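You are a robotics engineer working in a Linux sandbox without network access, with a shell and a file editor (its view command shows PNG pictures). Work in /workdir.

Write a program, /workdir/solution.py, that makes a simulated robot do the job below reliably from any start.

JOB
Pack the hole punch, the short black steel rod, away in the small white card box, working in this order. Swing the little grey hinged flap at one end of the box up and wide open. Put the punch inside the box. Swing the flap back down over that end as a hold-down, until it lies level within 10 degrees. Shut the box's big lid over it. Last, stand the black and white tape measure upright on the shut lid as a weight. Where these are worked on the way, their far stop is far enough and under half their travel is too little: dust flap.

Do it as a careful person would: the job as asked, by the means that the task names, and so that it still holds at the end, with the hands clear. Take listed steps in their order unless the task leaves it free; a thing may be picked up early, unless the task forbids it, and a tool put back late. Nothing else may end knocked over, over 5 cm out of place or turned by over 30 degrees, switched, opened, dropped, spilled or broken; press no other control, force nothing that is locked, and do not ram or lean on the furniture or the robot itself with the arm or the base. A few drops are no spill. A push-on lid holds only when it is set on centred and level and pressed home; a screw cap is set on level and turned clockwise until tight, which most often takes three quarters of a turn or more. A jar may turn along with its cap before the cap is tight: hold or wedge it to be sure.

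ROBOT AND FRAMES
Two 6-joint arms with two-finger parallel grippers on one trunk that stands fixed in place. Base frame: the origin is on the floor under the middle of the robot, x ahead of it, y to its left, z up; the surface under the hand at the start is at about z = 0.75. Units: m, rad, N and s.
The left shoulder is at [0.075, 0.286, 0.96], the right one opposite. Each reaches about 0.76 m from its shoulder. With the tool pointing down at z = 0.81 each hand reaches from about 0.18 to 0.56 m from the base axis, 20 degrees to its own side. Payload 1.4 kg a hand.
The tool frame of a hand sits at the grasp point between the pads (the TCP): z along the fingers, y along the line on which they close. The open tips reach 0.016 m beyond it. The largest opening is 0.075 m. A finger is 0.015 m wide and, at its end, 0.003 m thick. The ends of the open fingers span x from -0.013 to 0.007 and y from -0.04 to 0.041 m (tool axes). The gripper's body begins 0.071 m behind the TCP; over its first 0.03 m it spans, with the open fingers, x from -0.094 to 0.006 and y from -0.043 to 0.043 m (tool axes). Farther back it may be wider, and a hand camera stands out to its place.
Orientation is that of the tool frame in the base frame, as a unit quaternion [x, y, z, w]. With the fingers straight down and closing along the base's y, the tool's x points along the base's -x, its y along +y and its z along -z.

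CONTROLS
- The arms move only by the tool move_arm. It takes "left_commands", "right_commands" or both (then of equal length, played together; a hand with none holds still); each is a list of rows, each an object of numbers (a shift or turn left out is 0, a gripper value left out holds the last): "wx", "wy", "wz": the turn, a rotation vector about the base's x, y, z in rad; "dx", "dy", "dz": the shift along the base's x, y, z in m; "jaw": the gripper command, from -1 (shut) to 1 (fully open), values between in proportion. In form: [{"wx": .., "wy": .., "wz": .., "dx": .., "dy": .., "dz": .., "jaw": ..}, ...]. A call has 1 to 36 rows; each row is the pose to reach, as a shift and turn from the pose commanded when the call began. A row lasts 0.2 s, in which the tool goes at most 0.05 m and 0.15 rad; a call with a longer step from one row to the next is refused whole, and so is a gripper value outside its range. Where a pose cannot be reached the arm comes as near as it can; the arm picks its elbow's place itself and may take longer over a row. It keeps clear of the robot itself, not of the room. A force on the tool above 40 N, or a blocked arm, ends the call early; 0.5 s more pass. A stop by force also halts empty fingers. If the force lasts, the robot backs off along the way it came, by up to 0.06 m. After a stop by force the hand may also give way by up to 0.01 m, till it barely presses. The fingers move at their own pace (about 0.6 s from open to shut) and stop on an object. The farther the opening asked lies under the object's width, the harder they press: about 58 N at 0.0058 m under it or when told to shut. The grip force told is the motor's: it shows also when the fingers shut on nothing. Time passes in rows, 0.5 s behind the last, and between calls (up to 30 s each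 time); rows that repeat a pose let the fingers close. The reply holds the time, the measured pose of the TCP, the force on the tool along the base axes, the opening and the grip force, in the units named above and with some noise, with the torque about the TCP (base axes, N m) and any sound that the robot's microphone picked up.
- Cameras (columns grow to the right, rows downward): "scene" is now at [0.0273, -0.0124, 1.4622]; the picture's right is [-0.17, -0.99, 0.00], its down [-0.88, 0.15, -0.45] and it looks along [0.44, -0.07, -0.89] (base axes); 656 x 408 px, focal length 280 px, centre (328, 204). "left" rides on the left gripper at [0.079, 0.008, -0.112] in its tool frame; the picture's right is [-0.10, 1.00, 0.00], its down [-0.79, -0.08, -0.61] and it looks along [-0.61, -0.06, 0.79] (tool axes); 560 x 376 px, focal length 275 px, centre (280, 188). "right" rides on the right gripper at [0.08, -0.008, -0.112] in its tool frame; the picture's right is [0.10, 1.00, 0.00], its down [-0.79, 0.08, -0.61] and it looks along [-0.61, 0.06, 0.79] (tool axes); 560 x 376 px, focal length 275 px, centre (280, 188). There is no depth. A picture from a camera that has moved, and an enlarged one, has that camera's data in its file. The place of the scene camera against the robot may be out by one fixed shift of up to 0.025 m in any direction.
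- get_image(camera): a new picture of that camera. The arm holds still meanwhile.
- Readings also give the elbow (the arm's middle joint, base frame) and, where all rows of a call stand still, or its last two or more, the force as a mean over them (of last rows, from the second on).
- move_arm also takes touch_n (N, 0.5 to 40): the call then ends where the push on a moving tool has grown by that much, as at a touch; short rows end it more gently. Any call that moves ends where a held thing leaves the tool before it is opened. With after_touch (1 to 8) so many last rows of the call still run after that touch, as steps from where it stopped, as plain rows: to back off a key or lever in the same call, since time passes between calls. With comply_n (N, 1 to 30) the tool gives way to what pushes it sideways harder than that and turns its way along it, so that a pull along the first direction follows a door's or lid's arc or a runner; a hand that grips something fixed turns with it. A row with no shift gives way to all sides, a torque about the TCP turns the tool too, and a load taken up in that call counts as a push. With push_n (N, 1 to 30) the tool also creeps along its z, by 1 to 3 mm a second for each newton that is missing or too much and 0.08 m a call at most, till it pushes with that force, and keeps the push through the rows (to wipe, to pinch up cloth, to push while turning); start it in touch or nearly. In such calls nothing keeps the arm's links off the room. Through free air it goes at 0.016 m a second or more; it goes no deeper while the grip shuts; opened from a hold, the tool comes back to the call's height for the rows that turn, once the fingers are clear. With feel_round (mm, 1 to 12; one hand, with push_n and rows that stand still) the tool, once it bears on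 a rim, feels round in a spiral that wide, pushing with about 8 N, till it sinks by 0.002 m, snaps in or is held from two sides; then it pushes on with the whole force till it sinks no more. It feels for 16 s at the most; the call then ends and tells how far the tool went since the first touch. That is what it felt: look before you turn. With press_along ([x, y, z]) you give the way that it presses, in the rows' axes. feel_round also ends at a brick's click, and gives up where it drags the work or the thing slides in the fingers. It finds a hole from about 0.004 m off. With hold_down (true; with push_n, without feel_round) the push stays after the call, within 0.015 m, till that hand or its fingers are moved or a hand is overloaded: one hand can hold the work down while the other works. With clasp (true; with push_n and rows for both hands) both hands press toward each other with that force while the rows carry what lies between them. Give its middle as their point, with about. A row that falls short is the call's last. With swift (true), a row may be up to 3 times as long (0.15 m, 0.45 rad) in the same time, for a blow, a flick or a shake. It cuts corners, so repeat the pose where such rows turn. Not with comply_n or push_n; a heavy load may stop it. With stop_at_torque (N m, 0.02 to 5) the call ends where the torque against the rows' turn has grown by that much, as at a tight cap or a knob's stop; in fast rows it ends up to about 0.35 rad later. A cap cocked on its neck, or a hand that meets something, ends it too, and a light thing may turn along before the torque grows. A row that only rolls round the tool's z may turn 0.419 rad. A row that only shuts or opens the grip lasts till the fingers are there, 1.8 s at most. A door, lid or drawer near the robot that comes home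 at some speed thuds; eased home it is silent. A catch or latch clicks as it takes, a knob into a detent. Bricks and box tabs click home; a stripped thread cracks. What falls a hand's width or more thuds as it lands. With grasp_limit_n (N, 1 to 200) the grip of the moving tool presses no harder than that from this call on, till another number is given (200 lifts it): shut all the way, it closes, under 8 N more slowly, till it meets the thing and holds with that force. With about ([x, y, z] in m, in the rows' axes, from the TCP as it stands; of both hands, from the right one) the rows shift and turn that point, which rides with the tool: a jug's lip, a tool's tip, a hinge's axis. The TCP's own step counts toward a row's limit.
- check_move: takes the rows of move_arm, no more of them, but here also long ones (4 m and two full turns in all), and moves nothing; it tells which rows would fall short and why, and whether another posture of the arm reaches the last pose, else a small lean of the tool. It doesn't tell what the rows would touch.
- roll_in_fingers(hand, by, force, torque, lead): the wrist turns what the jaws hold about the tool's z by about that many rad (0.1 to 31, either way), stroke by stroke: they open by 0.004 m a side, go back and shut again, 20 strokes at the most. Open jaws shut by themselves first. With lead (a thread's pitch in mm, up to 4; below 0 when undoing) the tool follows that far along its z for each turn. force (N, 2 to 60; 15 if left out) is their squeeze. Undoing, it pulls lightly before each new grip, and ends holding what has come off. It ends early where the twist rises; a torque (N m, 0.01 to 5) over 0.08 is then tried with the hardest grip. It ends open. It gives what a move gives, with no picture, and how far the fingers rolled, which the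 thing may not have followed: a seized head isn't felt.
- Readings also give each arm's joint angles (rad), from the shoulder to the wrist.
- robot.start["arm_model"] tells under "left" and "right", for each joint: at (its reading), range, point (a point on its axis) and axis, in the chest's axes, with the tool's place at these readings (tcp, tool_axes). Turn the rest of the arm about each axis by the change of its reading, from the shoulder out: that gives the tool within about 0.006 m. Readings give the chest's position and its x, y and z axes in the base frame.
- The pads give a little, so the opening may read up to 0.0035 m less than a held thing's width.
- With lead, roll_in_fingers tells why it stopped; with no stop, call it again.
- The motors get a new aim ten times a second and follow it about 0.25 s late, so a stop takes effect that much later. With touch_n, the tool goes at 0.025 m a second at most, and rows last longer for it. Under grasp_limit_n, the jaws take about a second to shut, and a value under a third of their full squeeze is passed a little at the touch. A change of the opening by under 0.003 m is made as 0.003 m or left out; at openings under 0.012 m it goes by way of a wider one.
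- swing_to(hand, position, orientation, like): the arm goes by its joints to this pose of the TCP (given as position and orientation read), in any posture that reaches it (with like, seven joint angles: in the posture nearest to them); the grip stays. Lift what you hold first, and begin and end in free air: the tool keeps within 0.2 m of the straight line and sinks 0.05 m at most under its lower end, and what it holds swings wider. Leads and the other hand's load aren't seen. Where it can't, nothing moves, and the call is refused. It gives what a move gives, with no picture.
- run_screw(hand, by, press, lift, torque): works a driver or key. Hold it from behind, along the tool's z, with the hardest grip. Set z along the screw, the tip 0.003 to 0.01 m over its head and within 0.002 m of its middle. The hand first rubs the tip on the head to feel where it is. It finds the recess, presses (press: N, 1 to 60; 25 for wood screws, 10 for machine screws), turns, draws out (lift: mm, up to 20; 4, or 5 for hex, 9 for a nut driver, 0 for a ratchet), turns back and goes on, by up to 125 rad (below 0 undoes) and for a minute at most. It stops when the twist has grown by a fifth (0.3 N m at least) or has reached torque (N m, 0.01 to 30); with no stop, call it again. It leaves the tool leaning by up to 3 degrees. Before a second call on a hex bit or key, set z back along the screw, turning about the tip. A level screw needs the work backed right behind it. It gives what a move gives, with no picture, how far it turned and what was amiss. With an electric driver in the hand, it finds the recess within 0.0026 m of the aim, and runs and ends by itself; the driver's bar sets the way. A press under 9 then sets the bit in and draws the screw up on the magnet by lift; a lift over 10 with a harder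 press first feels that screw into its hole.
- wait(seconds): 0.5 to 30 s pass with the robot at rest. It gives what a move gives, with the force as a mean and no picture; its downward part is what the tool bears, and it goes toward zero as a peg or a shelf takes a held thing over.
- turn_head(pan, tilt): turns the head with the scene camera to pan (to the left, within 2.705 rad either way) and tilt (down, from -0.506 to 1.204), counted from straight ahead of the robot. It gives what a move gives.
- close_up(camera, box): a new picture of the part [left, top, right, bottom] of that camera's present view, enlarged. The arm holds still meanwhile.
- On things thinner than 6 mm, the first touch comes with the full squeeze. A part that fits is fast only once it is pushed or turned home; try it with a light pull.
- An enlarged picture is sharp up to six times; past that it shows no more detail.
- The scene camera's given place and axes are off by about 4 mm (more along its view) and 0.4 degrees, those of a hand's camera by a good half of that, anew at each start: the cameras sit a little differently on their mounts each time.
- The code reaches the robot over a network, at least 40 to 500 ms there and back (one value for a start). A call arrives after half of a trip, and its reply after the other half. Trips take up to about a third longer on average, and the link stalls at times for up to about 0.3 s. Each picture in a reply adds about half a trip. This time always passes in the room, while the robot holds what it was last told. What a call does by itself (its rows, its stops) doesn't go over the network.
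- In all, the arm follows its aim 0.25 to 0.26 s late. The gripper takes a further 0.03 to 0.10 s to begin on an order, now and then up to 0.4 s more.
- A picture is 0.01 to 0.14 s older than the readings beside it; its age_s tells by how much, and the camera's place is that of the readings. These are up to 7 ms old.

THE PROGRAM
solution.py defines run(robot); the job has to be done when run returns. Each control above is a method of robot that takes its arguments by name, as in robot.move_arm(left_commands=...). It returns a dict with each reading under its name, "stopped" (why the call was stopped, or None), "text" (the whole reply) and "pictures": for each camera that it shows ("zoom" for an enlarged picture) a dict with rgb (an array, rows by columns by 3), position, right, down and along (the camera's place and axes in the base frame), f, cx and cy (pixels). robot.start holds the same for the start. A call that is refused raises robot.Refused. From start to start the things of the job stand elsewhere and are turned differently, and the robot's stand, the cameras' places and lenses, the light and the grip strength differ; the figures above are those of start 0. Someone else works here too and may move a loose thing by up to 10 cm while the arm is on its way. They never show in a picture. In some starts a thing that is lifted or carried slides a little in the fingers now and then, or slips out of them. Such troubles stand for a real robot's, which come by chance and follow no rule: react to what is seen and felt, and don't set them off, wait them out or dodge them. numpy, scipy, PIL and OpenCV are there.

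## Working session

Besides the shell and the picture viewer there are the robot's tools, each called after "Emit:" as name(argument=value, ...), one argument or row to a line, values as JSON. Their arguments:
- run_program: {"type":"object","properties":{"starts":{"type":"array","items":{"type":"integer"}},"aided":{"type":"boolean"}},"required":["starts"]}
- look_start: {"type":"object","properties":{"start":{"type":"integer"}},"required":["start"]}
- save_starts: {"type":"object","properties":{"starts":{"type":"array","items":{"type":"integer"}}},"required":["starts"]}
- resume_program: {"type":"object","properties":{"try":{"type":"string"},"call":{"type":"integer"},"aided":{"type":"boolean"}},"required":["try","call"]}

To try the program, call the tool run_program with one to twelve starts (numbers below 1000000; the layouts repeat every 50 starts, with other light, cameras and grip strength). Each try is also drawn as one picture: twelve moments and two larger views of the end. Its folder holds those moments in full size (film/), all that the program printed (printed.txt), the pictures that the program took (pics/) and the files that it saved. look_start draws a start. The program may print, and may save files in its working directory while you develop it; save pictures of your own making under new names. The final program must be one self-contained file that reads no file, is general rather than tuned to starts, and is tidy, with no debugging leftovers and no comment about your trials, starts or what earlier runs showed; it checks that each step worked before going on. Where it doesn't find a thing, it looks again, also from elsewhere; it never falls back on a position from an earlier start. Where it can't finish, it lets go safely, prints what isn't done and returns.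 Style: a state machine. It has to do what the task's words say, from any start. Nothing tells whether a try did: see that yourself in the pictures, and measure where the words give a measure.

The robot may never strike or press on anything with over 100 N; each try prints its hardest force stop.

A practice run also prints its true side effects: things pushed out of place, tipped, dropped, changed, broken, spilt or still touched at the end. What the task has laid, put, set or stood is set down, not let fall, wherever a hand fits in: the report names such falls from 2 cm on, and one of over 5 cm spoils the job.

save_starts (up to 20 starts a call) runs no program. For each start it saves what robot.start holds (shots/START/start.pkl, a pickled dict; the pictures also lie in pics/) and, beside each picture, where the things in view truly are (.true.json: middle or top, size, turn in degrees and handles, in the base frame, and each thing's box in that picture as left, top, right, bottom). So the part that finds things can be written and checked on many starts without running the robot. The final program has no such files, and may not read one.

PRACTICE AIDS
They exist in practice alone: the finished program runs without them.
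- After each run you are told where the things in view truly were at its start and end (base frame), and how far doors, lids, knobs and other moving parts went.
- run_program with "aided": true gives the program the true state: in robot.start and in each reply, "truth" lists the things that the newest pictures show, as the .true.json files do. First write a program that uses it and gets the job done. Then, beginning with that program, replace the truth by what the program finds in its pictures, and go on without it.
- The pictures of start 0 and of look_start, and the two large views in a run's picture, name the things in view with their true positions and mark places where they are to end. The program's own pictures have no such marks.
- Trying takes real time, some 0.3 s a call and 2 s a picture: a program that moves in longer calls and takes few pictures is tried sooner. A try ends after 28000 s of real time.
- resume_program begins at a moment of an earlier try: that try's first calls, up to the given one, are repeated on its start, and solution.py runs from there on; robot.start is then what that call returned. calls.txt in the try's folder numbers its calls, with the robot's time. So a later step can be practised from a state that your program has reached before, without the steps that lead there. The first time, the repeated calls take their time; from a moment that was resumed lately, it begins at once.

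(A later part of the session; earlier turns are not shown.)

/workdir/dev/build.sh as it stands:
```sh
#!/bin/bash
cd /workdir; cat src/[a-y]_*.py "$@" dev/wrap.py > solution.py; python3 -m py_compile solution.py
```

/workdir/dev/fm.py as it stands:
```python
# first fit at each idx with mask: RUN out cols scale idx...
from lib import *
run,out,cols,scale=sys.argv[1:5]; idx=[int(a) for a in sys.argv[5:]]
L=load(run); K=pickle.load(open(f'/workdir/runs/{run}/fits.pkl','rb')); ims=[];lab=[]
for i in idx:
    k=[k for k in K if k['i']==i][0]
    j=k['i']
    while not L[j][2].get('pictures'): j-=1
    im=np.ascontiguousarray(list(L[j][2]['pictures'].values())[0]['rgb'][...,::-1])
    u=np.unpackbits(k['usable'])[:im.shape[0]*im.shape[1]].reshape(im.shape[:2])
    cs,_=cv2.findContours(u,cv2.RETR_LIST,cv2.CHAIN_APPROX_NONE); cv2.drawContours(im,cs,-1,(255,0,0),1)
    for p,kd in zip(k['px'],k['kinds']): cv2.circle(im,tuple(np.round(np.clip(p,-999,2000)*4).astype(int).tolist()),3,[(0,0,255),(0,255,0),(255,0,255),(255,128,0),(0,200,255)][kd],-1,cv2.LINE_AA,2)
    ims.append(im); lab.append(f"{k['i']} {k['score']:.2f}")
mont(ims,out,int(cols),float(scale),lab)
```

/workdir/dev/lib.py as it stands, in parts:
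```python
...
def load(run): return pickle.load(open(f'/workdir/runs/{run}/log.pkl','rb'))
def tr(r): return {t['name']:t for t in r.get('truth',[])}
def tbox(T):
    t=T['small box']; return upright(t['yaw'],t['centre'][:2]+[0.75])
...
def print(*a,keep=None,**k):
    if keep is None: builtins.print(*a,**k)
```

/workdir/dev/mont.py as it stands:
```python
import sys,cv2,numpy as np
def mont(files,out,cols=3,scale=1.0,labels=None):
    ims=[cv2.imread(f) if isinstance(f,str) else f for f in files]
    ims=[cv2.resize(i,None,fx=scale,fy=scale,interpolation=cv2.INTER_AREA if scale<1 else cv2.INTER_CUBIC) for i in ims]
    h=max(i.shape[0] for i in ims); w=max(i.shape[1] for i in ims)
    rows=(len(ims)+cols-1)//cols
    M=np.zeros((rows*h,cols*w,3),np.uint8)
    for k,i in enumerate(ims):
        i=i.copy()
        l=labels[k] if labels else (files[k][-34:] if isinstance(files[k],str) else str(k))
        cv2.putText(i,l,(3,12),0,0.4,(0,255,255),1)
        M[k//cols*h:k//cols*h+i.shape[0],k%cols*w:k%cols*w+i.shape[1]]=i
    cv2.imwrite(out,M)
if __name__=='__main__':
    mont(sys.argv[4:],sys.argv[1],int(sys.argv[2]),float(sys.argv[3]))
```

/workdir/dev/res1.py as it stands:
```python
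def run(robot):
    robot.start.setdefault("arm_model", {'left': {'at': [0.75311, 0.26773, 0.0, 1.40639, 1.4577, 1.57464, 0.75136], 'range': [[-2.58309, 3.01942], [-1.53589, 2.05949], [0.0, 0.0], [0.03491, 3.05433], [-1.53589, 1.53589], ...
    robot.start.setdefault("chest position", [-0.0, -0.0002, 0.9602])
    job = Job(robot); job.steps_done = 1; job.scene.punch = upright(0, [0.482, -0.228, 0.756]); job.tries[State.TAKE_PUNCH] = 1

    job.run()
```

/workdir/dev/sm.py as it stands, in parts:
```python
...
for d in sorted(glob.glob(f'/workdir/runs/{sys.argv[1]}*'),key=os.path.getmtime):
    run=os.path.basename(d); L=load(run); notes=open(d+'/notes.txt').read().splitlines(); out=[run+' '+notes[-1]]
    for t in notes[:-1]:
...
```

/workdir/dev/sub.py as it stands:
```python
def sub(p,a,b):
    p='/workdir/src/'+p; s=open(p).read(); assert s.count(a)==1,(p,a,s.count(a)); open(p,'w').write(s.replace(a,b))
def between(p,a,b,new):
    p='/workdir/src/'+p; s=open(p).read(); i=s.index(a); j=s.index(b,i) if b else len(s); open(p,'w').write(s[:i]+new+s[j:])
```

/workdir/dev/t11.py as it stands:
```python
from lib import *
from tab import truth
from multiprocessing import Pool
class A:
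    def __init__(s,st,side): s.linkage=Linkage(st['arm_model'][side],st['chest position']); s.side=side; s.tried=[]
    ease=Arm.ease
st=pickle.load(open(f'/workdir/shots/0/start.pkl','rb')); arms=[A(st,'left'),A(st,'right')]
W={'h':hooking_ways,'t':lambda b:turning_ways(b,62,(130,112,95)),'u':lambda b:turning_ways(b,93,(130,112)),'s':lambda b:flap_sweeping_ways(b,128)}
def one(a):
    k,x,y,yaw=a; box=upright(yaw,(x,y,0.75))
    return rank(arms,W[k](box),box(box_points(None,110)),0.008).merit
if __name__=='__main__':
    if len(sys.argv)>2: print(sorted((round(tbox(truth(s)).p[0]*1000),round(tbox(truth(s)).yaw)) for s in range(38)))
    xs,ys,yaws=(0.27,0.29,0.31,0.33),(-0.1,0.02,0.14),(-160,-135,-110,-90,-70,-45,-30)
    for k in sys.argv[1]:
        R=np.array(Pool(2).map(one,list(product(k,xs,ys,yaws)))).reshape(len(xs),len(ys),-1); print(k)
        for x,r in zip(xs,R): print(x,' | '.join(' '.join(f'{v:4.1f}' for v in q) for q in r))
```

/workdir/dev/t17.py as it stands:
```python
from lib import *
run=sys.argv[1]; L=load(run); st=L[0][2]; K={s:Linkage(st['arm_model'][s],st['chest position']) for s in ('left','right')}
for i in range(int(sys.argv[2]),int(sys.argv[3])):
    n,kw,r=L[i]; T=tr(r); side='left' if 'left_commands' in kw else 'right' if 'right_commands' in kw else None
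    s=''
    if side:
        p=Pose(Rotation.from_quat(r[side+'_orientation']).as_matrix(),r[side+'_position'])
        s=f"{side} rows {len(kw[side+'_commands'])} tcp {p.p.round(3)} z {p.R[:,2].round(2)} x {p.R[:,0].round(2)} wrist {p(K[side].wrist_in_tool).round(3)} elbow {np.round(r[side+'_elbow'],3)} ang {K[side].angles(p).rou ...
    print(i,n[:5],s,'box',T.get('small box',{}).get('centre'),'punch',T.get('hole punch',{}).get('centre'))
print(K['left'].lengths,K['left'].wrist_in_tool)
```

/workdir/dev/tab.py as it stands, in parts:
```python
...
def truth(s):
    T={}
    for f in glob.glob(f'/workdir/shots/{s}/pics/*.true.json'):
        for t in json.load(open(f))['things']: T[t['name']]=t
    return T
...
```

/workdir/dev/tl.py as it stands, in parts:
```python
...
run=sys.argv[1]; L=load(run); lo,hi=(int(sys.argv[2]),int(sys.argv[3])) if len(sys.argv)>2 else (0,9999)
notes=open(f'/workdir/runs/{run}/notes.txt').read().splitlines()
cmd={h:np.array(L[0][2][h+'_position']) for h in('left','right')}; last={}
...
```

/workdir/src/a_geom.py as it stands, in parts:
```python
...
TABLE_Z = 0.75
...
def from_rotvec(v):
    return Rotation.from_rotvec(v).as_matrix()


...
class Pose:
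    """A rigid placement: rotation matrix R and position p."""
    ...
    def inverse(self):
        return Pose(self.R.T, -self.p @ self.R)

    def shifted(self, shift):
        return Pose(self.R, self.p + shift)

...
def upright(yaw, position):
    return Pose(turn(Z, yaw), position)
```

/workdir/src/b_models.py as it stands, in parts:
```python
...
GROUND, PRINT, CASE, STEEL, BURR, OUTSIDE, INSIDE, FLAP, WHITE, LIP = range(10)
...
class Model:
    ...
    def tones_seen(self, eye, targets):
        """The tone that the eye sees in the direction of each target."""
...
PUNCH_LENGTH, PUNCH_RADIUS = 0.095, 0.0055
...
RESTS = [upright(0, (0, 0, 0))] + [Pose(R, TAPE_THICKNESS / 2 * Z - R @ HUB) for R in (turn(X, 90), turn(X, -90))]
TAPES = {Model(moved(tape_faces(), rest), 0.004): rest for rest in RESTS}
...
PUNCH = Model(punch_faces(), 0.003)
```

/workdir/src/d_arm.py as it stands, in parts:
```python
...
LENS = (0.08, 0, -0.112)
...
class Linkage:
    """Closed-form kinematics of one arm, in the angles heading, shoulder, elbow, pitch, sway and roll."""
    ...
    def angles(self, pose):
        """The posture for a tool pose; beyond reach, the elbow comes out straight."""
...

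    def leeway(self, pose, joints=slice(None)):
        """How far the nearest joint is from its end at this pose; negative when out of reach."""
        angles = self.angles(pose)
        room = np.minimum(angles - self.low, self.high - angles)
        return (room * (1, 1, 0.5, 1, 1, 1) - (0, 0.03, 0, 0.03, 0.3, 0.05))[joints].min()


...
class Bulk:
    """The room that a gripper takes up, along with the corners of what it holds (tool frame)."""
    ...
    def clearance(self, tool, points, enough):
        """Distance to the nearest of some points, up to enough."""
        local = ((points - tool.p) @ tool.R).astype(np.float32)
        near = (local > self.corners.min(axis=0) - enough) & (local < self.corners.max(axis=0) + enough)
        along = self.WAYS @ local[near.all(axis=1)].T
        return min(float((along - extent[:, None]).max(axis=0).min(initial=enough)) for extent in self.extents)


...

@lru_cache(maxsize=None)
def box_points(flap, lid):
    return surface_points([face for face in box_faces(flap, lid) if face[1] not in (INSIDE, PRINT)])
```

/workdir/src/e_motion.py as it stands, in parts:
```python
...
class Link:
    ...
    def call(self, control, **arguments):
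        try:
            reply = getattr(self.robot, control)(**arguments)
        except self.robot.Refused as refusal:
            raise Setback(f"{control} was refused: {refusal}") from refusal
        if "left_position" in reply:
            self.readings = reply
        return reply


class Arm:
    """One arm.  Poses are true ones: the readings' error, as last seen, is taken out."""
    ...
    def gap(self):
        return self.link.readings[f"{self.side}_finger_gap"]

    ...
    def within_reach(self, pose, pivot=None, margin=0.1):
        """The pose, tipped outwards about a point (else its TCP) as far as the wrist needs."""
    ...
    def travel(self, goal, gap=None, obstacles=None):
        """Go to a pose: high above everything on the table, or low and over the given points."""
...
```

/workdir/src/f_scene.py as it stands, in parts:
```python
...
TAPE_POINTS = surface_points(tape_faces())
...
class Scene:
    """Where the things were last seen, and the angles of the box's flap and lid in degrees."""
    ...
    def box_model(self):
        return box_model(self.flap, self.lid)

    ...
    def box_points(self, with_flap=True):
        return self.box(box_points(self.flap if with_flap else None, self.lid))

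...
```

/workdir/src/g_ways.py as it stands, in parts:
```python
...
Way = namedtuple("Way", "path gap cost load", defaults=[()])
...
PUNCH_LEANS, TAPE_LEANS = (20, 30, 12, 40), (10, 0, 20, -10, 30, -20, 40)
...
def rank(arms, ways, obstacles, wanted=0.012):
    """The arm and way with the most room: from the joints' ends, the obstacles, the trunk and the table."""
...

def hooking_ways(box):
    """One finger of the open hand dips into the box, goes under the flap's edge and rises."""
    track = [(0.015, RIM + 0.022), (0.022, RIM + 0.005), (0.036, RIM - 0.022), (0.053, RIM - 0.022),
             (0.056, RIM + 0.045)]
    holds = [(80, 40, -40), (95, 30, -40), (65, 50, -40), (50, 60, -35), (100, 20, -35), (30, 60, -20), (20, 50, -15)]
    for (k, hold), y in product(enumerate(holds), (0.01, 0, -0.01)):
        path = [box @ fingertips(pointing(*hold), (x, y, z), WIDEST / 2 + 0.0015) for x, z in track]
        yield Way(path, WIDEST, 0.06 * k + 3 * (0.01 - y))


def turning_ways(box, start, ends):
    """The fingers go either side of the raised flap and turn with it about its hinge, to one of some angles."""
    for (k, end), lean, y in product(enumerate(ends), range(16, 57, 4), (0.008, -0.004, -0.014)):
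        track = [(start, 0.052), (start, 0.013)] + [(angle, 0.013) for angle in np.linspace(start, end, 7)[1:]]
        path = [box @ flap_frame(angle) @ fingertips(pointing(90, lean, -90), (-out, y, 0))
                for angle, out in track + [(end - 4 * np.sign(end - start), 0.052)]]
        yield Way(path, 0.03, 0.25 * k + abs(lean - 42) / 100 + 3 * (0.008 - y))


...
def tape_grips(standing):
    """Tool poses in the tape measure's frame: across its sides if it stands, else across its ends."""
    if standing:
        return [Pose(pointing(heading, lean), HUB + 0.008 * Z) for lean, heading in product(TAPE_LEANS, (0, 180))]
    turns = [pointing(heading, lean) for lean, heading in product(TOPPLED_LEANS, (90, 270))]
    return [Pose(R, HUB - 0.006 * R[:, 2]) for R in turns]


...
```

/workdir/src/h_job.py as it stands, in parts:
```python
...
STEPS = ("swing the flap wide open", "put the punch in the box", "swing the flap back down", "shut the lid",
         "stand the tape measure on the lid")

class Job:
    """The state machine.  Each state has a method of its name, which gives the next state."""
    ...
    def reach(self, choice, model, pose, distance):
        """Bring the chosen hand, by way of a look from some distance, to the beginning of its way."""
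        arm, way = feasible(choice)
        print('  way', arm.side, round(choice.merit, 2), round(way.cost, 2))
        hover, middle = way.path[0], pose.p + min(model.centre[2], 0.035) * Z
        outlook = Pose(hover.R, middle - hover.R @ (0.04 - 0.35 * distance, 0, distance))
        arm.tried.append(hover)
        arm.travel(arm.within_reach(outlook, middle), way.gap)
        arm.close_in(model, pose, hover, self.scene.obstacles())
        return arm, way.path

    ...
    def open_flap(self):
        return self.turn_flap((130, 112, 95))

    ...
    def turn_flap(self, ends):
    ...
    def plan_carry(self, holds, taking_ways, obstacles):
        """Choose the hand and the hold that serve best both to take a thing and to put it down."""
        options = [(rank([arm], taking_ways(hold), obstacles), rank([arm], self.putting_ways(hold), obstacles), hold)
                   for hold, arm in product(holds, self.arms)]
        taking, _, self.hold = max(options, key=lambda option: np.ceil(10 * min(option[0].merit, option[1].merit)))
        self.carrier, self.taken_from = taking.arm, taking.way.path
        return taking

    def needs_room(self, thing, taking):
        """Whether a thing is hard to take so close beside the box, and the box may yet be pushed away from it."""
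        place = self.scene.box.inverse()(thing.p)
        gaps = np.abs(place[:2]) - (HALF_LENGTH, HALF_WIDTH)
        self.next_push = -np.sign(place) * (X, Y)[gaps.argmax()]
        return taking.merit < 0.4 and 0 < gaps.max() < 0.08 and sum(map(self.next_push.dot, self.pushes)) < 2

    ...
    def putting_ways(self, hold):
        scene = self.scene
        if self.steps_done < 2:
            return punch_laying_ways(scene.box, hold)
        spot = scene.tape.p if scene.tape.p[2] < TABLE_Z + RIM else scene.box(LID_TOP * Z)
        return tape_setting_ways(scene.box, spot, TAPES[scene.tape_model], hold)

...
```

View /workdir/dev/a.png

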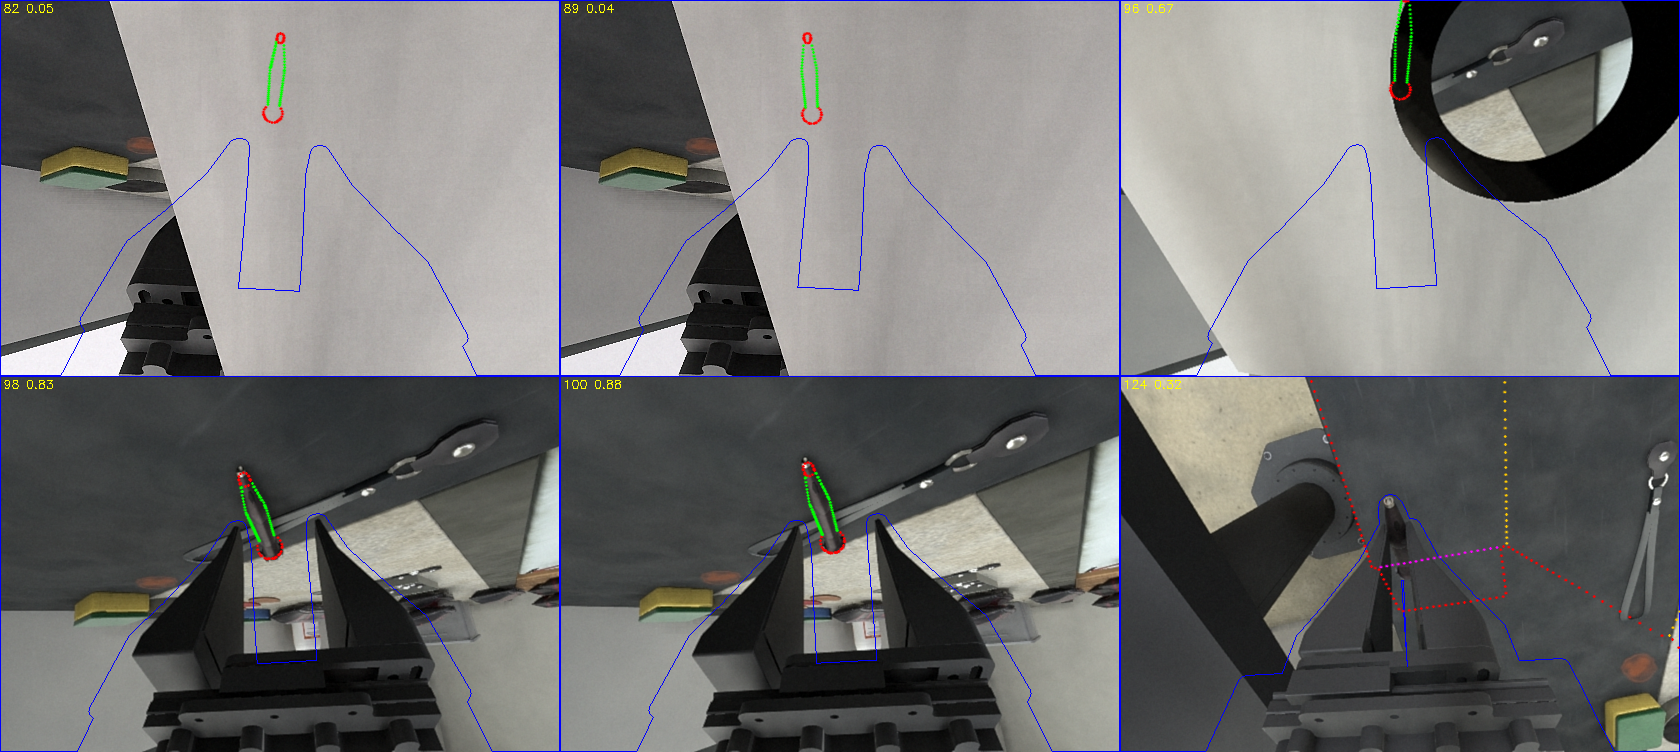

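```bash
cd /workdir/dev; python3 - <<'EOF'
from sub import *
sub('g_ways.py','def hooking_ways(box):','''def sighting_ways(arm, way, middle, distance, box, model):
    """The hand's camera sees a thing from some distance back of a way; if the box is near, from farther and above."""
    hover = way.path[0]
    for far, part in product(distance + np.array([0, 0.02, 0.05, 0.11]), (0, 0.5, 1)):
        R = from_rotvec(part * np.cross(Z, hover.R[:, 2])) @ hover.R
        pose = arm.within_reach(Pose(R, middle - R @ (0.04 - 0.35 * far, 0, far)), middle)
        hidden = model.tones_seen(box.inverse()(pose(LENS)), box.inverse()([middle]))[0] != GROUND
        yield Way([pose], way.gap, 3 * (far - distance) + 0.2 * part + 0.4 * hidden)


def hooking_ways(box):''')
EOF
cat > t18.py <<'EOF'
# clearance of the first-look poses used so far, and of all executed end poses, by state (truth box, read pose)
from lib import *
from collections import defaultdict
D=defaultdict(list)
for d in sorted(glob.glob('/workdir/runs/018*')+glob.glob('/workdir/runs/022*')):
    run=os.path.basename(d); L=load(run); st=None; first=False
    for t in open(d+'/notes.txt').read().splitlines()[:-1]:
        w=t.split(); i=int(w[0][1:-1])
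        if w[1]=='STATE': st=w[2]; first=True
        if w[1]=='BOX':
            q=t.replace('[',' ').replace(']',' ').split(); box=upright(float(q[5]),[float(v) for v in q[2:5]]); flap=eval(q[7]); lid=int(q[9])
        if w[1]=='align' and first:
            first=False; r=L[i][2]; s=w[2]; p=Pose(Rotation.from_quat(r[s+'_orientation']).as_matrix(),r[s+'_position'])
            D[st].append(Bulk(r[s+'_finger_gap']).clearance(p,box(box_points(flap,lid)),0.08))
for k,v in D.items(): print(k,np.sort(np.round(np.array(v)*1000)).astype(int)[:14])
EOF
python3 t18.py
```

```text
Traceback (most recent call last):
  File "/workdir/dev/t18.py", line 13, in <module>
    first=False; r=L[i][2]; s=w[2]; p=Pose(Rotation.from_quat(r[s+'_orientation']).as_matrix(),r[s+'_position'])
                                                              ~^^^^^^^^^^^^^^^^^^
KeyError: 'left_orientation'
```

```bash
cd /workdir/dev; sed -i 's/r=L\[i\]\[2\]; s=w/r=L[i-1][2]; s=w/' t18.py; python3 t18.py
```

```text
RAISE_FLAP [42 42 43 43 43 43 43 44 44 44 45 46 46 47]
OPEN_FLAP [53 54 54 54 54 54 55 56 57 58 60 61 61 62]
TAKE_PUNCH [-7 -6 -4 54 59 59 60 70 73 73 74 74 80 80]
LOOK_INSIDE [54]
LAY_PUNCH [29 33 36 39 39 42 42 45 46 47 47 48 49 50]
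CLOSE_FLAP [59 67 68 70 72 72 72 73 73 73 74 74 74 77]
SHUT_LID [57 62 62 62 63 64 65 66 67 68 68 69 70 71]
TAKE_TAPE [80 80 80 80 80 80 80 80 80 80 80 80 80 80]
STAND_TAPE [59 61 61 62 62 63 64 64 65 66 66 66 68 68]
RETURN_FLAP [35 50 51 51 51 52 52 54 55 55 56]
PRESS_FLAP [76 76 77 77 78 78 78 78 78 78 80]
```

```bash
cd /workdir/dev; python3 - <<'EOF'
from sub import *
between('g_ways.py','def sighting_ways','def hooking_ways(box):','''def outlook_for(arm, way, middle, distance, scene):
    """A tool pose that sees a thing from some distance back of a way, or farther and higher to keep off the box."""
    hover, bulk, obstacles, to_box = way.path[0], Bulk(way.gap), scene.obstacles(), scene.box.inverse()
    options = []
    for far, raised in product(distance + np.array([0, 0.02, 0.05, 0.11]), (0, 0.5, 1)):
        R = from_rotvec(raised * np.cross(Z, hover.R[:, 2])) @ hover.R
        pose = arm.within_reach(Pose(R, middle - R @ (0.04 - 0.35 * far, 0, far)), middle)
        hidden = scene.box_model.tones_seen(to_box(pose(LENS)), to_box([middle]))[0] != GROUND
        room = bulk.clearance(pose, with_shadows(obstacles), 0.035) / 0.035
        options.append((room - 3 * far - 0.2 * raised - 0.4 * hidden, pose))
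    return max(options, key=lambda option: option[0])[1]


''')
sub('d_arm.py','@lru_cache(maxsize=None)\ndef box_points','''def with_shadows(points):
    """Some points and the room under them, which a hand cannot come down into."""
    dropped = np.vstack([points - drop * Z for drop in (0, 0.04, 0.08, 0.12)])
    return dropped[dropped[:, 2] > TABLE_Z]


@lru_cache(maxsize=None)
def box_points''')
sub('h_job.py','''        outlook = Pose(hover.R, middle - hover.R @ (0.04 - 0.35 * distance, 0, distance))
''','')
sub('h_job.py','arm.travel(arm.within_reach(outlook, middle), way.gap)','arm.travel(outlook_for(arm, way, middle, distance, self.scene), way.gap)')
sub('h_job.py','''        options = [(rank([arm], taking_ways(hold), obstacles), rank([arm], self.putting_ways(hold), obstacles), hold)
                   for hold, arm in product(holds, self.arms)]''','''        options = [(rank([arm], taking_ways(hold), with_shadows(obstacles)),
                    rank([arm], self.putting_ways(hold), obstacles), hold) for hold, arm in product(holds, self.arms)]''')
EOF
cat > t19.py <<'EOF'
# slipped things anywhere around the box: feasibility with pushes, first-look clearance
from t11 import *
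A.within_reach=Arm.within_reach; A.plane=Arm.plane
def one(n):
    rng=np.random.default_rng(n); T=truth(n%38); box=tbox(T); tape=sys.argv[1]=='t'; edge=T['hole punch']['centre'][0]-0.13 if 'hole punch' in T else 0.25
    src=np.array(T.get('tape measure' if tape else 'hole punch',{'centre':[0.43,0.28 if tape else -0.23,0]})['centre'])
    pts=TAPE_POINTS if tape else PUNCH.points; rest=RESTS[1+n%2] if tape else RESTS[0]
    while True:
        p=box.p+(src-box.p)*rng.uniform(0,1)+rng.normal(size=3)*0.06; p[2]=0.75+(0 if tape else PUNCH_RADIUS)
        flat=upright(rng.uniform(0,360),p); th=flat@rest
        q=np.abs((box.inverse()@th)(pts))[:,:2]-(0.07,0.045); g=q.max(1).min()
        if 0<g<0.15 and p[0]>edge: break
    j=Job.__new__(Job); j.arms=arms; j.scene=s=Scene(None,arms); j.pushes=[]; j.steps_done=4 if tape else 1
    s.box=box; s.flap,s.lid=(None,0) if tape else (127,110)
    if tape: s.tape=flat; s.tape_model=list(TAPES)[1+n%2]
    while True:
        t=j.plan_carry(tape_grips(False),partial(toppled_taking_ways,th),s.box_points()) if tape else j.plan_carry(PUNCH_LEANS,partial(punch_taking_ways,th),s.obstacles())
        if not j.needs_room(flat,t): break
        j.pushes.append(j.next_push); s.box=s.box.shifted(box.R@j.next_push*0.031)
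    put=rank([t.arm],j.putting_ways(j.hold),s.box_points())
    o=outlook_for(t.arm,t.way,p,0.12 if tape else 0.09,s); c=Bulk(t.way.gap).clearance(o,with_shadows(s.box_points()),0.05)
    hid=s.box_model.tones_seen(s.box.inverse()(o(LENS)),s.box.inverse()([p]))[0]!=GROUND
    return [t.merit,put.merit,len(j.pushes),c,hid,np.linalg.norm(o.p-p),t.arm.linkage.leeway(o),s.box.p[0]-edge],(box.p[:2].round(2),round(box.yaw),p[:2].round(2),(box.inverse()(p)*1000).round()[:2],round(flat.yaw))
if __name__=='__main__':
    R=Pool(2).map(one,range(int(sys.argv[2]))); M=np.array([r[0] for r in R]); print('feasible',(M[:,:2]>0).all(1).mean(),'pushes',np.bincount(M[:,2].astype(int)),'far',np.percentile(M[:,5],(50,80,90,100)))
    for m,t in R:
        if min(m[:2])<=0.1 or m[3]<0.03 or m[4] or m[6]<0 or m[7]<0.05: print(np.round(m,2),*t)
EOF
time python3 t19.py p 152
```

```text
feasible 0.9868421052631579 pushes [123  23   6] far [0.0904 0.0904 0.0904 0.2022]
[-0.07  0.55  2.    0.05  0.    0.14 -0.05  0.06] [0.43 0.05] -86 [0.51 0.09] [-32.  85.] 53
[ 0.18  0.36  2.    0.04  0.    0.11 -0.02  0.11] [0.35 0.11] -104 [0.3  0.04] [ 87. -36.] -11
[0.07 0.62 0.   0.05 0.   0.09 0.33 0.18] [0.38 0.  ] -52 [ 0.29 -0.16] [  72. -172.] 165
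[ 0.59  0.52  1.    0.05  0.    0.09 -0.03  0.16] [ 0.42 -0.01] -162 [ 0.41 -0.12] [ 47. 105.] -59
[-0.69  0.62  1.    0.01  1.    0.2   0.13  0.13] [0.41 0.04] -86 [0.52 0.01] [ 40. 112.] 142
real	6m13.722s
user	12m0.500s
sys	0m0.236s
```

```bash
cd /workdir/dev; grep -c "outlook_for\|with_shadows" ../src/*.py; python3 - <<'EOF'
from sub import *
sub('h_job.py','0 < gaps.max() < 0.08','0 < gaps.max() < 0.11')
EOF
sed -i 's/\[0.482, -0.228, 0.756\]/[0.432, -0.228, 0.756]/' res1.py; ./build.sh dev/res1.py
```

```text
../src/a_geom.py:0
../src/b_models.py:0
../src/c_vision.py:0
../src/d_arm.py:1
../src/e_motion.py:0
../src/f_scene.py:0
../src/g_ways.py:2
../src/h_job.py:2
```

Emit:
resume_program(
  try="022_start111",
  call=74,
  aided=true,
)

```text
start 111: the program ran to its end; ended at 305 s after 126 calls; force stops 0; side effects: none; picture: runs/023_start111/film.png
truly, at the start (base frame, m): dust flap middle [0.434, 0.0, 0.812], turned to -0.0 degrees (shut -5.0, open 130.0); hole punch middle [0.432, -0.228, 0.756], turned 0.0 degrees; small white box top [0.428, 0.054, 0.753], turned -86.0 degrees; box lid middle [0.492, 0.058, 0.86], turned to 110.0 degrees (shut 0.0, open 150.0); tape measure middle [0.508, 0.372, 0.783], turned -114.0 degrees; small box middle [0.428, 0.054, 0.781], turned -86.0 degrees; marking pen middle [0.363, 0.4, 0.755], turned -90.0 degrees; new wrist strap middle [0.6, -0.066, 0.752]
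truly, at the end (base frame, m): dust flap middle [0.348, 0.04, 0.811], turned to -5.0 degrees (shut -5.0, open 130.0); box lid middle [0.345, 0.095, 0.813], turned to -0.0 degrees (shut 0.0, open 150.0); tape measure middle [0.355, 0.095, 0.849], turned 180.0 degrees; small box middle [0.352, 0.094, 0.781], turned -96.0 degrees; marking pen middle [0.363, 0.4, 0.755], turned -90.0 degrees
truly, parts that move: dust flap turns from -5 (shut) to 130 (open) degrees: -0 at the start, -5 to 130 on the way, -5 at the end; box lid turns from 0 (shut) to 150 (open) degrees: 110 at the start, -0 to 116.6 on the way, -0 at the end; strap end turns from -70 (shut) to 70 (open) degrees: -0 at the start, -0 to -0 on the way, -0 at the end; pouch mouth turns from 0 (shut) to 26 (open) degrees: -0 at the start, -0 to -0 on the way, -0 at the end; zip slider slides from 0 (shut) to 127 (open) mm: 0 at the start, 0 to 0 on the way, 0 at the end
```

```bash
cd /workdir; cat > dev/ch.py <<'EOF'
# when did box / flap / lid change: RUN
from lib import *
for run in sys.argv[1:]:
    L=load(run); notes=open(f'/workdir/runs/{run}/notes.txt').read().splitlines()[:-1]; S={}
    for t in notes:
        w=t.split(); i=int(w[0][1:-1])
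        if w[1]=='STATE' and w[2]!='CHECK' or w[1]=='way': S.setdefault(i,[]).append(' '.join(w[2:]))
        if w[1]=='BOX': S.setdefault(i,[]).append('seen '+' '.join(w[-6:-1]))
        if w[1]=='align' and float(w[-2])<0.7: S.setdefault(i,[]).append(t)
    old=None; T={}; out=[]
    for i,(n,kw,r) in enumerate(L):
        T.update(tr(r))
        if 'dust flap' in T:
            b=tbox(T); v=np.array([b.p[0]*1000,b.p[1]*1000,b.yaw,T['dust flap']['now'],T['box lid']['now']])
            if old is None or np.abs(v-old).max()>2.5: out.append(f'{i}:{v.round().astype(int).tolist()}'.replace(' ','')); old=v
        out+=S.get(i,[])
    print(run,' | '.join(out),'\n')
EOF
python3 dev/ch.py 023_start111 022_start52 022_start87 022_start104 022_start110 022_start67 022_start83
```

```text
023_start111 0:[359,91,-95,129,111] | START | seen flap 130 lid 110 0.89 | FIND_PUNCH | TAKE_PUNCH | right 0.2 0.49 | 12:[352,95,-96,129,116] | LAY_PUNCH | [36]   align right [-4.1  1.6 -3.3] [-0.3 -0.2 -0.1] 0.69 0.52 | seen flap 130 lid 116 0.88 | RETURN_FLAP | right 0.59 0.39 | 65:[351,95,-97,68,117] | seen flap 67 lid 116 0.95 | PRESS_FLAP | left 0.95 0.05 | 77:[351,95,-96,-5,117] | seen flap -5 lid 116 0.93 | SHUT_LID | left 0.92 0.08 | 90:[351,95,-96,-5,22] | 91:[351,95,-96,-5,0] | seen flap None lid 0 0.95 | TAKE_TAPE | left 1.0 0.0 | STAND_TAPE | left 0.0 0.0 | seen flap None lid 0 0.92 

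022_start52 0:[385,45,-37,0,110] | START | seen flap -2 lid 110 0.96 | RAISE_FLAP | left 1.0 0.0 | RECOVER | seen flap -2 lid 110 0.96 | RAISE_FLAP | right 1.0 0.0 | 20:[385,45,-37,65,110] | seen flap 58 lid 108 0.96 | OPEN_FLAP | right 0.98 0.02 | 31:[387,43,-37,125,110] | 32:[388,43,-37,130,110] | seen flap 130 lid 110 0.93 | FIND_PUNCH | TAKE_PUNCH | right 1.0 0.0 | LAY_PUNCH | seen flap 130 lid 110 0.93 | RETURN_FLAP | right 0.98 0.02 | 90:[388,43,-37,126,110] | 91:[384,45,-37,64,110] | 92:[384,45,-37,55,110] | seen flap 55 lid 110 0.96 | PRESS_FLAP | right 1.0 0.0 | 103:[385,45,-37,-5,110] | seen flap -5 lid 110 0.96 | SHUT_LID | left 0.91 0.09 | 113:[385,45,-37,-5,22] | 114:[385,44,-37,-5,0] | seen flap None lid 0 0.95 | TAKE_TAPE | left 1.0 0.0 | STAND_TAPE | left 0.0 0.0 | seen flap None lid 0 0.95 

022_start87 0:[371,-2,-122,0,110] | START | seen flap 1 lid 110 0.92 | RAISE_FLAP | left 1.0 0.0 | 15:[370,-3,-122,63,110] | seen flap 64 lid 110 0.95 | OPEN_FLAP | left 0.69 0.31 | 25:[369,-5,-122,66,110] | 26:[369,-5,-122,111,110] | seen flap 112 lid 110 0.93 | OPEN_FLAP | left 0.69 0.31 | seen flap 112 lid 110 0.92 | OPEN_FLAP | right 0.69 0.31 | seen flap 112 lid 110 0.92 | FIND_PUNCH | TAKE_PUNCH | right 1.0 0.0 | LAY_PUNCH | RECOVER | seen flap 112 lid 110 0.92 | FIND_PUNCH | TAKE_PUNCH | right 1.0 0.0 | LAY_PUNCH | seen flap 112 lid 110 0.92 | RETURN_FLAP | left 0.78 0.22 | 136:[369,-5,-122,120,110] | 137:[370,-5,-121,56,110] | seen flap 55 lid 110 0.92 | PRESS_FLAP | left 0.95 0.05 | 149:[370,-5,-121,-5,110] | seen flap -5 lid 112 0.93 | SHUT_LID | right 0.91 0.09 | 159:[369,-5,-121,-5,25] | 160:[369,-5,-121,-5,0] | seen flap None lid 0 0.96 | TAKE_TAPE | left 1.0 0.0 | STAND_TAPE | left 0.0 0.0 | seen flap None lid 0 0.92 

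022_start104 0:[496,69,-86,0,110] | START | seen flap 1 lid 110 0.83 | RAISE_FLAP | left 1.0 0.0 | 16:[496,68,-86,52,110] | seen flap 52 lid 110 0.81 | OPEN_FLAP | right 0.9 0.1 | 28:[496,70,-86,43,110] | 29:[497,67,-85,78,110] | RECOVER | seen flap 79 lid 110 0.81 | OPEN_FLAP | right 0.98 0.02 | 42:[497,64,-85,126,110] | seen flap 127 lid 110 0.78 | FIND_PUNCH | TAKE_PUNCH | right 1.0 0.0 | LAY_PUNCH | seen flap 127 lid 110 0.78 | RETURN_FLAP | right 0.94 0.06 | 103:[498,63,-85,130,110] | 104:[498,63,-85,60,110] | 105:[498,63,-85,48,110] | seen flap 46 lid 110 0.83 | PRESS_FLAP | left 1.0 0.0 | 118:[498,63,-85,0,110] | seen flap -2 lid 110 0.84 | SHUT_LID | left 0.68 0.32 | 132:[498,63,-85,-2,16] | 133:[502,61,-85,-2,0] | 134:[499,62,-84,-2,0] | seen flap None lid 0 0.96 | TAKE_TAPE | left 1.0 0.0 | STAND_TAPE | left 0.0 0.0 | seen flap None lid 0 0.9 

022_start110 0:[318,-52,-81,0,110] | START | seen flap 1 lid 110 0.96 | RAISE_FLAP | left 0.61 0.39 | 17:[321,-68,-79,27,110] | seen flap 28 lid 110 0.96 | RAISE_FLAP | left 0.5 0.3 | 27:[321,-69,-79,69,110] | seen flap 67 lid 110 0.96 | OPEN_FLAP | right 0.91 0.06 | 39:[322,-72,-79,130,110] | seen flap 130 lid 110 0.93 | FIND_PUNCH | TAKE_PUNCH | right 1.0 0.0 | LAY_PUNCH | seen flap 130 lid 110 0.93 | RETURN_FLAP | right 0.86 0.14 | 97:[321,-75,-79,67,110] | 98:[322,-75,-79,53,110] | seen flap 52 lid 110 0.96 | PRESS_FLAP | right 0.95 0.05 | 109:[324,-73,-79,-5,110] | seen flap -5 lid 110 0.96 | SHUT_LID | right 0.94 0.02 | 120:[324,-74,-79,-5,18] | 121:[324,-74,-79,-5,0] | seen flap None lid 0 0.95 | TAKE_TAPE | left 1.0 0.0 | STAND_TAPE | left 0.0 0.0 | RECOVER | seen flap None lid 0 0.95 | TAKE_TAPE | left 1.0 0.0 | STAND_TAPE | left 0.0 0.0 | seen flap None lid 0 0.93 

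022_start67 0:[395,41,-45,0,110] | START | seen flap 1 lid 110 0.95 | RAISE_FLAP | left 1.0 0.0 | 15:[396,40,-45,55,110] | seen flap 55 lid 110 0.95 | OPEN_FLAP | right 0.98 0.02 | 27:[400,37,-45,121,110] | 28:[400,36,-44,129,110] | seen flap 130 lid 110 0.92 | FIND_PUNCH | TAKE_PUNCH | right 1.0 0.0 | LAY_PUNCH | seen flap 130 lid 110 0.91 | RETURN_FLAP | right 0.98 0.02 | 81:[398,38,-44,127,110] | 82:[397,40,-44,68,110] | 83:[397,39,-44,54,110] | seen flap 52 lid 110 0.95 | PRESS_FLAP | right 1.0 0.0 | 95:[399,40,-43,-5,110] | seen flap -5 lid 110 0.95 | SHUT_LID | left 0.91 0.09 | 106:[399,40,-43,-5,25] | 107:[399,40,-43,-5,0] | seen flap None lid 0 0.95 | TAKE_TAPE | left 1.0 0.0 | STAND_TAPE | left 0.0 0.0 | [123]   align left [ 2.5 -7.   2.7] [-1.6 -0.6  0.9] 0.61 0.63 | seen flap None lid 0 0.93 

022_start83 0:[523,-27,-78,0,110] | START | seen flap 1 lid 110 0.91 | RAISE_FLAP | left 1.0 0.0 | 15:[526,-35,-78,53,110] | seen flap 52 lid 110 0.88 | OPEN_FLAP | right 0.98 0.02 | 30:[526,-33,-77,120,110] | 31:[526,-31,-77,129,110] | seen flap 130 lid 110 0.87 | FIND_PUNCH | TAKE_PUNCH | right 1.0 0.0 | LAY_PUNCH | seen flap 130 lid 110 0.87 | RETURN_FLAP | right 0.98 0.02 | 91:[526,-38,-77,64,110] | 92:[526,-39,-77,53,110] | seen flap 52 lid 110 0.89 | PRESS_FLAP | right 1.0 0.0 | 105:[527,-39,-77,-5,110] | seen flap -5 lid 110 0.9 | SHUT_LID | right 0.65 0.35 | [113]   align right [-3.9 -3.6  3.9] [ 0.1 -0.2 -0.1] 0.68 0.28 | [115]   align right [-0.3 -0.1  0.4] [ 0.1 -0.1  0. ] 0.69 0.3 | 119:[527,-40,-77,-5,34] | 120:[527,-40,-77,-5,8] | 121:[527,-40,-77,-5,5] | seen flap None lid 2 0.91 | TAKE_TAPE | left 1.0 0.0 | STAND_TAPE | left 0.0 0.0 | 146:[527,-40,-77,-5,0] | seen flap None lid 0 0.9 
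```

```bash
cd /workdir/dev; python3 - <<'EOF'
from lib import *
L=load('022_start52'); st=L[0][2]; K=Linkage(st['arm_model']['left'],st['chest position'])
for i in (8,9):
    n,kw,r=L[i]; print(i,n,len(kw.get('left_commands',[])), r['text'][:400].replace('\n',' | '))
r0=[x[2] for x in L[:9] if 'left_position' in x[2]][-1]
P=Pose(Rotation.from_quat(r0['left_orientation']).as_matrix(),r0['left_position'])
print(K.low,K.high)
for row in L[9][1]['left_commands']:
    p=Pose(from_rotvec([row['wx'],row['wy'],row['wz']])@P.R,P.p+[row['dx'],row['dy'],row['dz']]); print(p.p.round(3),K.angles(p).round(2))
EOF
grep "align" ../runs/022_start67/notes.txt | tail -3; python3 fm.py 022_start67 a.png 2 1.3 121 123
```

```text
8 close_up 0 5.29 times; it has an f, cx and cy of its own
9 move_arm 19 clock: 26.1 | left_position: [0.2811, 0.0209, 0.9807] | left_orientation: [-0.434, 0.782, -0.172, 0.413] | left_force: [1.0, 2.4, 1.6] | left_wrist_torque: [-0.01, 0.1, -0.11] | left_finger_gap: 0.075 | left_grip_force: 0.1 | left_joint angles: [1.196, -0.054, 0.0, 2.07, 0.792, 2.454, 2.051] | left_elbow: [0.062, 0.295, 1.2241] | left hand out of reach, approached as far as the arm can: row 16 (row 16: joint 6 at i
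[-3.0195 -1.5357  0.42   -1.2956 -1.5359 -2.0596] [2.5831 2.0597 2.8137 1.7762 1.5359 2.0594]
[0.22  0.464 1.014] [ 0.77 -0.16  1.58  1.53 -0.06 -0.11]
[0.248 0.444 1.007] [ 0.61 -0.15  1.6   1.5  -0.13 -0.27]
[0.273 0.421 1.001] [ 0.46 -0.14  1.62  1.46 -0.2  -0.42]
[0.295 0.395 0.995] [ 0.3  -0.13  1.64  1.42 -0.26 -0.57]
[0.314 0.366 0.99 ] [ 0.16 -0.12  1.65  1.39 -0.32 -0.72]
[0.329 0.335 0.985] [ 0.02 -0.11  1.67  1.35 -0.38 -0.86]
[0.341 0.303 0.981] [-0.12 -0.11  1.69  1.32 -0.44 -1.  ]
[0.349 0.269 0.978] [-0.26 -0.1   1.7   1.29 -0.5  -1.14]
[0.353 0.235 0.976] [-0.39 -0.09  1.72  1.26 -0.55 -1.27]
[0.353 0.2   0.974] [-0.52 -0.09  1.73  1.23 -0.61 -1.4 ]
[0.349 0.165 0.974] [-0.65 -0.08  1.75  1.2  -0.66 -1.52]
[0.341 0.131 0.974] [-0.77 -0.07  1.76  1.17 -0.71 -1.65]
[0.329 0.099 0.975] [-0.89 -0.07  1.78  1.14 -0.76 -1.77]
[0.313 0.068 0.977] [-1.01 -0.06  1.79  1.11 -0.81 -1.89]
[0.294 0.039 0.98 ] [-1.13 -0.05  1.81  1.08 -0.86 -2.  ]
[0.275 0.017 0.978] [-1.23 -0.04  1.84  1.03 -0.9  -2.1 ]
[0.275 0.017 0.943] [-1.23 -0.    1.94  0.89 -0.9  -2.1 ]
[0.275 0.017 0.908] [-1.23  0.06  2.03  0.74 -0.9  -2.1 ]
[0.275 0.017 0.873] [-1.23  0.14  2.1   0.58 -0.9  -2.1 ]
[115]   align left [ 0.  -0.2 -0.2] [ 0.5 -0.2  0.5] 0.96 1.0
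[123]   align left [ 2.5 -7.   2.7] [-1.6 -0.6  0.9] 0.61 0.63
[125]   align left [ 0.5 -0.6 -0. ] [0.1 0.1 0.1] 0.74 0.62Traceback (most recent call last):
  File "/workdir/dev/fm.py", line 6, in <module>
    k=[k for k in K if k['i']==i][0]
      ~~~~~~~~~~~~~~~~~~~~~~~~~~~^^^
IndexError: list index out of range
```

View /workdir/dev/a.png

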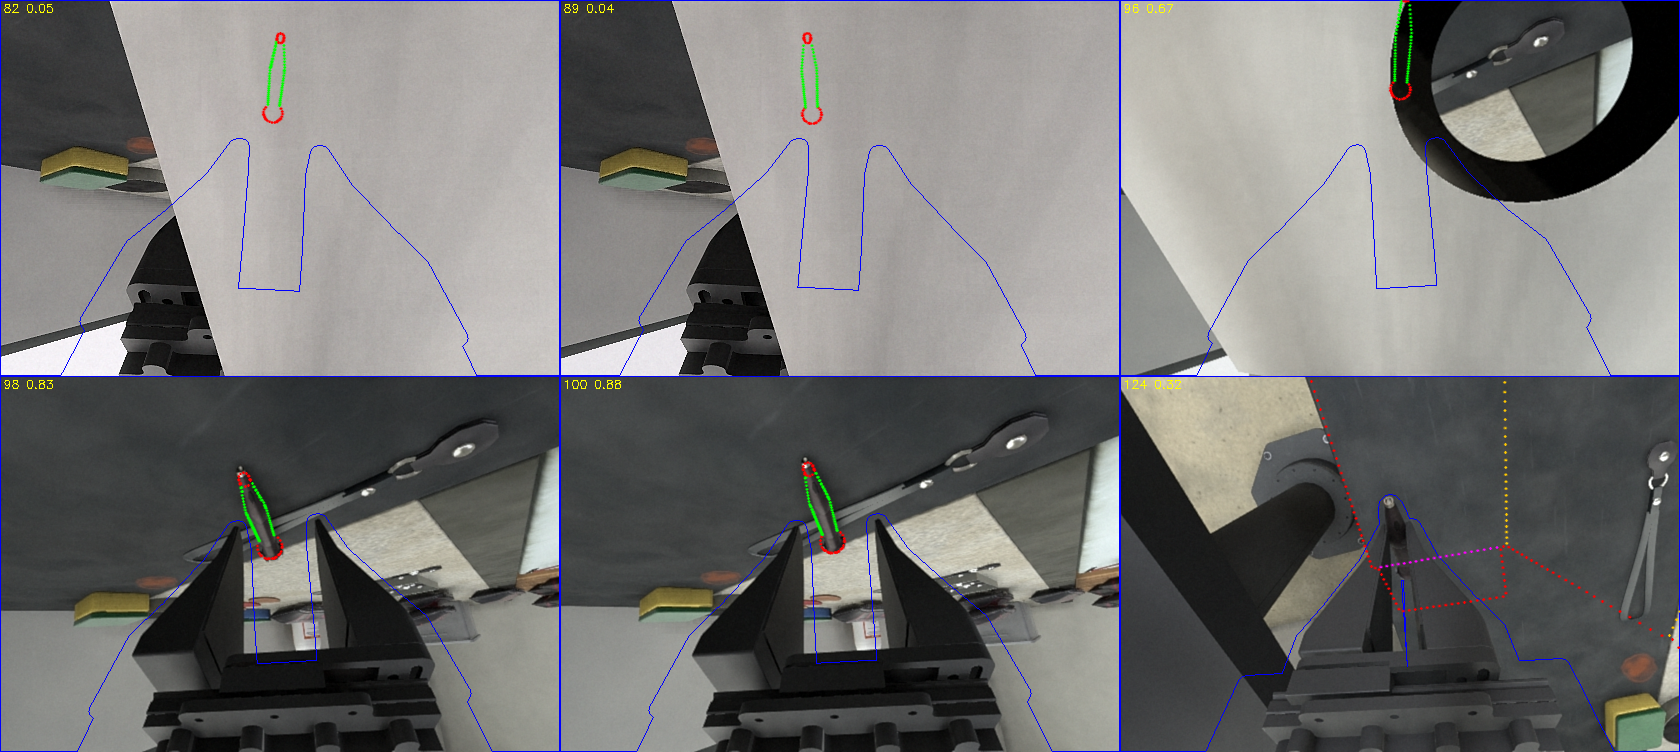

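```bash
cd /workdir/dev; python3 - <<'EOF'
from sub import *
sub('d_arm.py','''    def leeway(self, pose, joints''','''    def nearest(self, pose):
        """The pose with every joint brought within its range."""
        return self.pose(np.clip(self.angles(pose), self.low + 0.04, self.high - 0.04))

    def leeway(self, pose, joints''')
sub('g_ways.py','pose = arm.within_reach(Pose(R, middle - R @ (0.04 - 0.35 * far, 0, far)), middle)','pose = arm.linkage.nearest(arm.within_reach(Pose(R, middle - R @ (0.04 - 0.35 * far, 0, far)), middle))')
sub('g_ways.py','for (k, end), lean, y in product(enumerate(ends), range','for end, lean, y in product(ends, range')
sub('g_ways.py','0.25 * k + abs(lean - 42)','abs(end - ends[0]) / 70 + abs(lean - 42)')
sub('h_job.py','return self.turn_flap((130, 112, 95))','return self.turn_flap([end for end in (130, 122, 112, 95) if end > self.scene.flap + 5])')
EOF
python3 fm.py 022_start67 b.png 2 1.3 123 125
```

```text
(no output)
```

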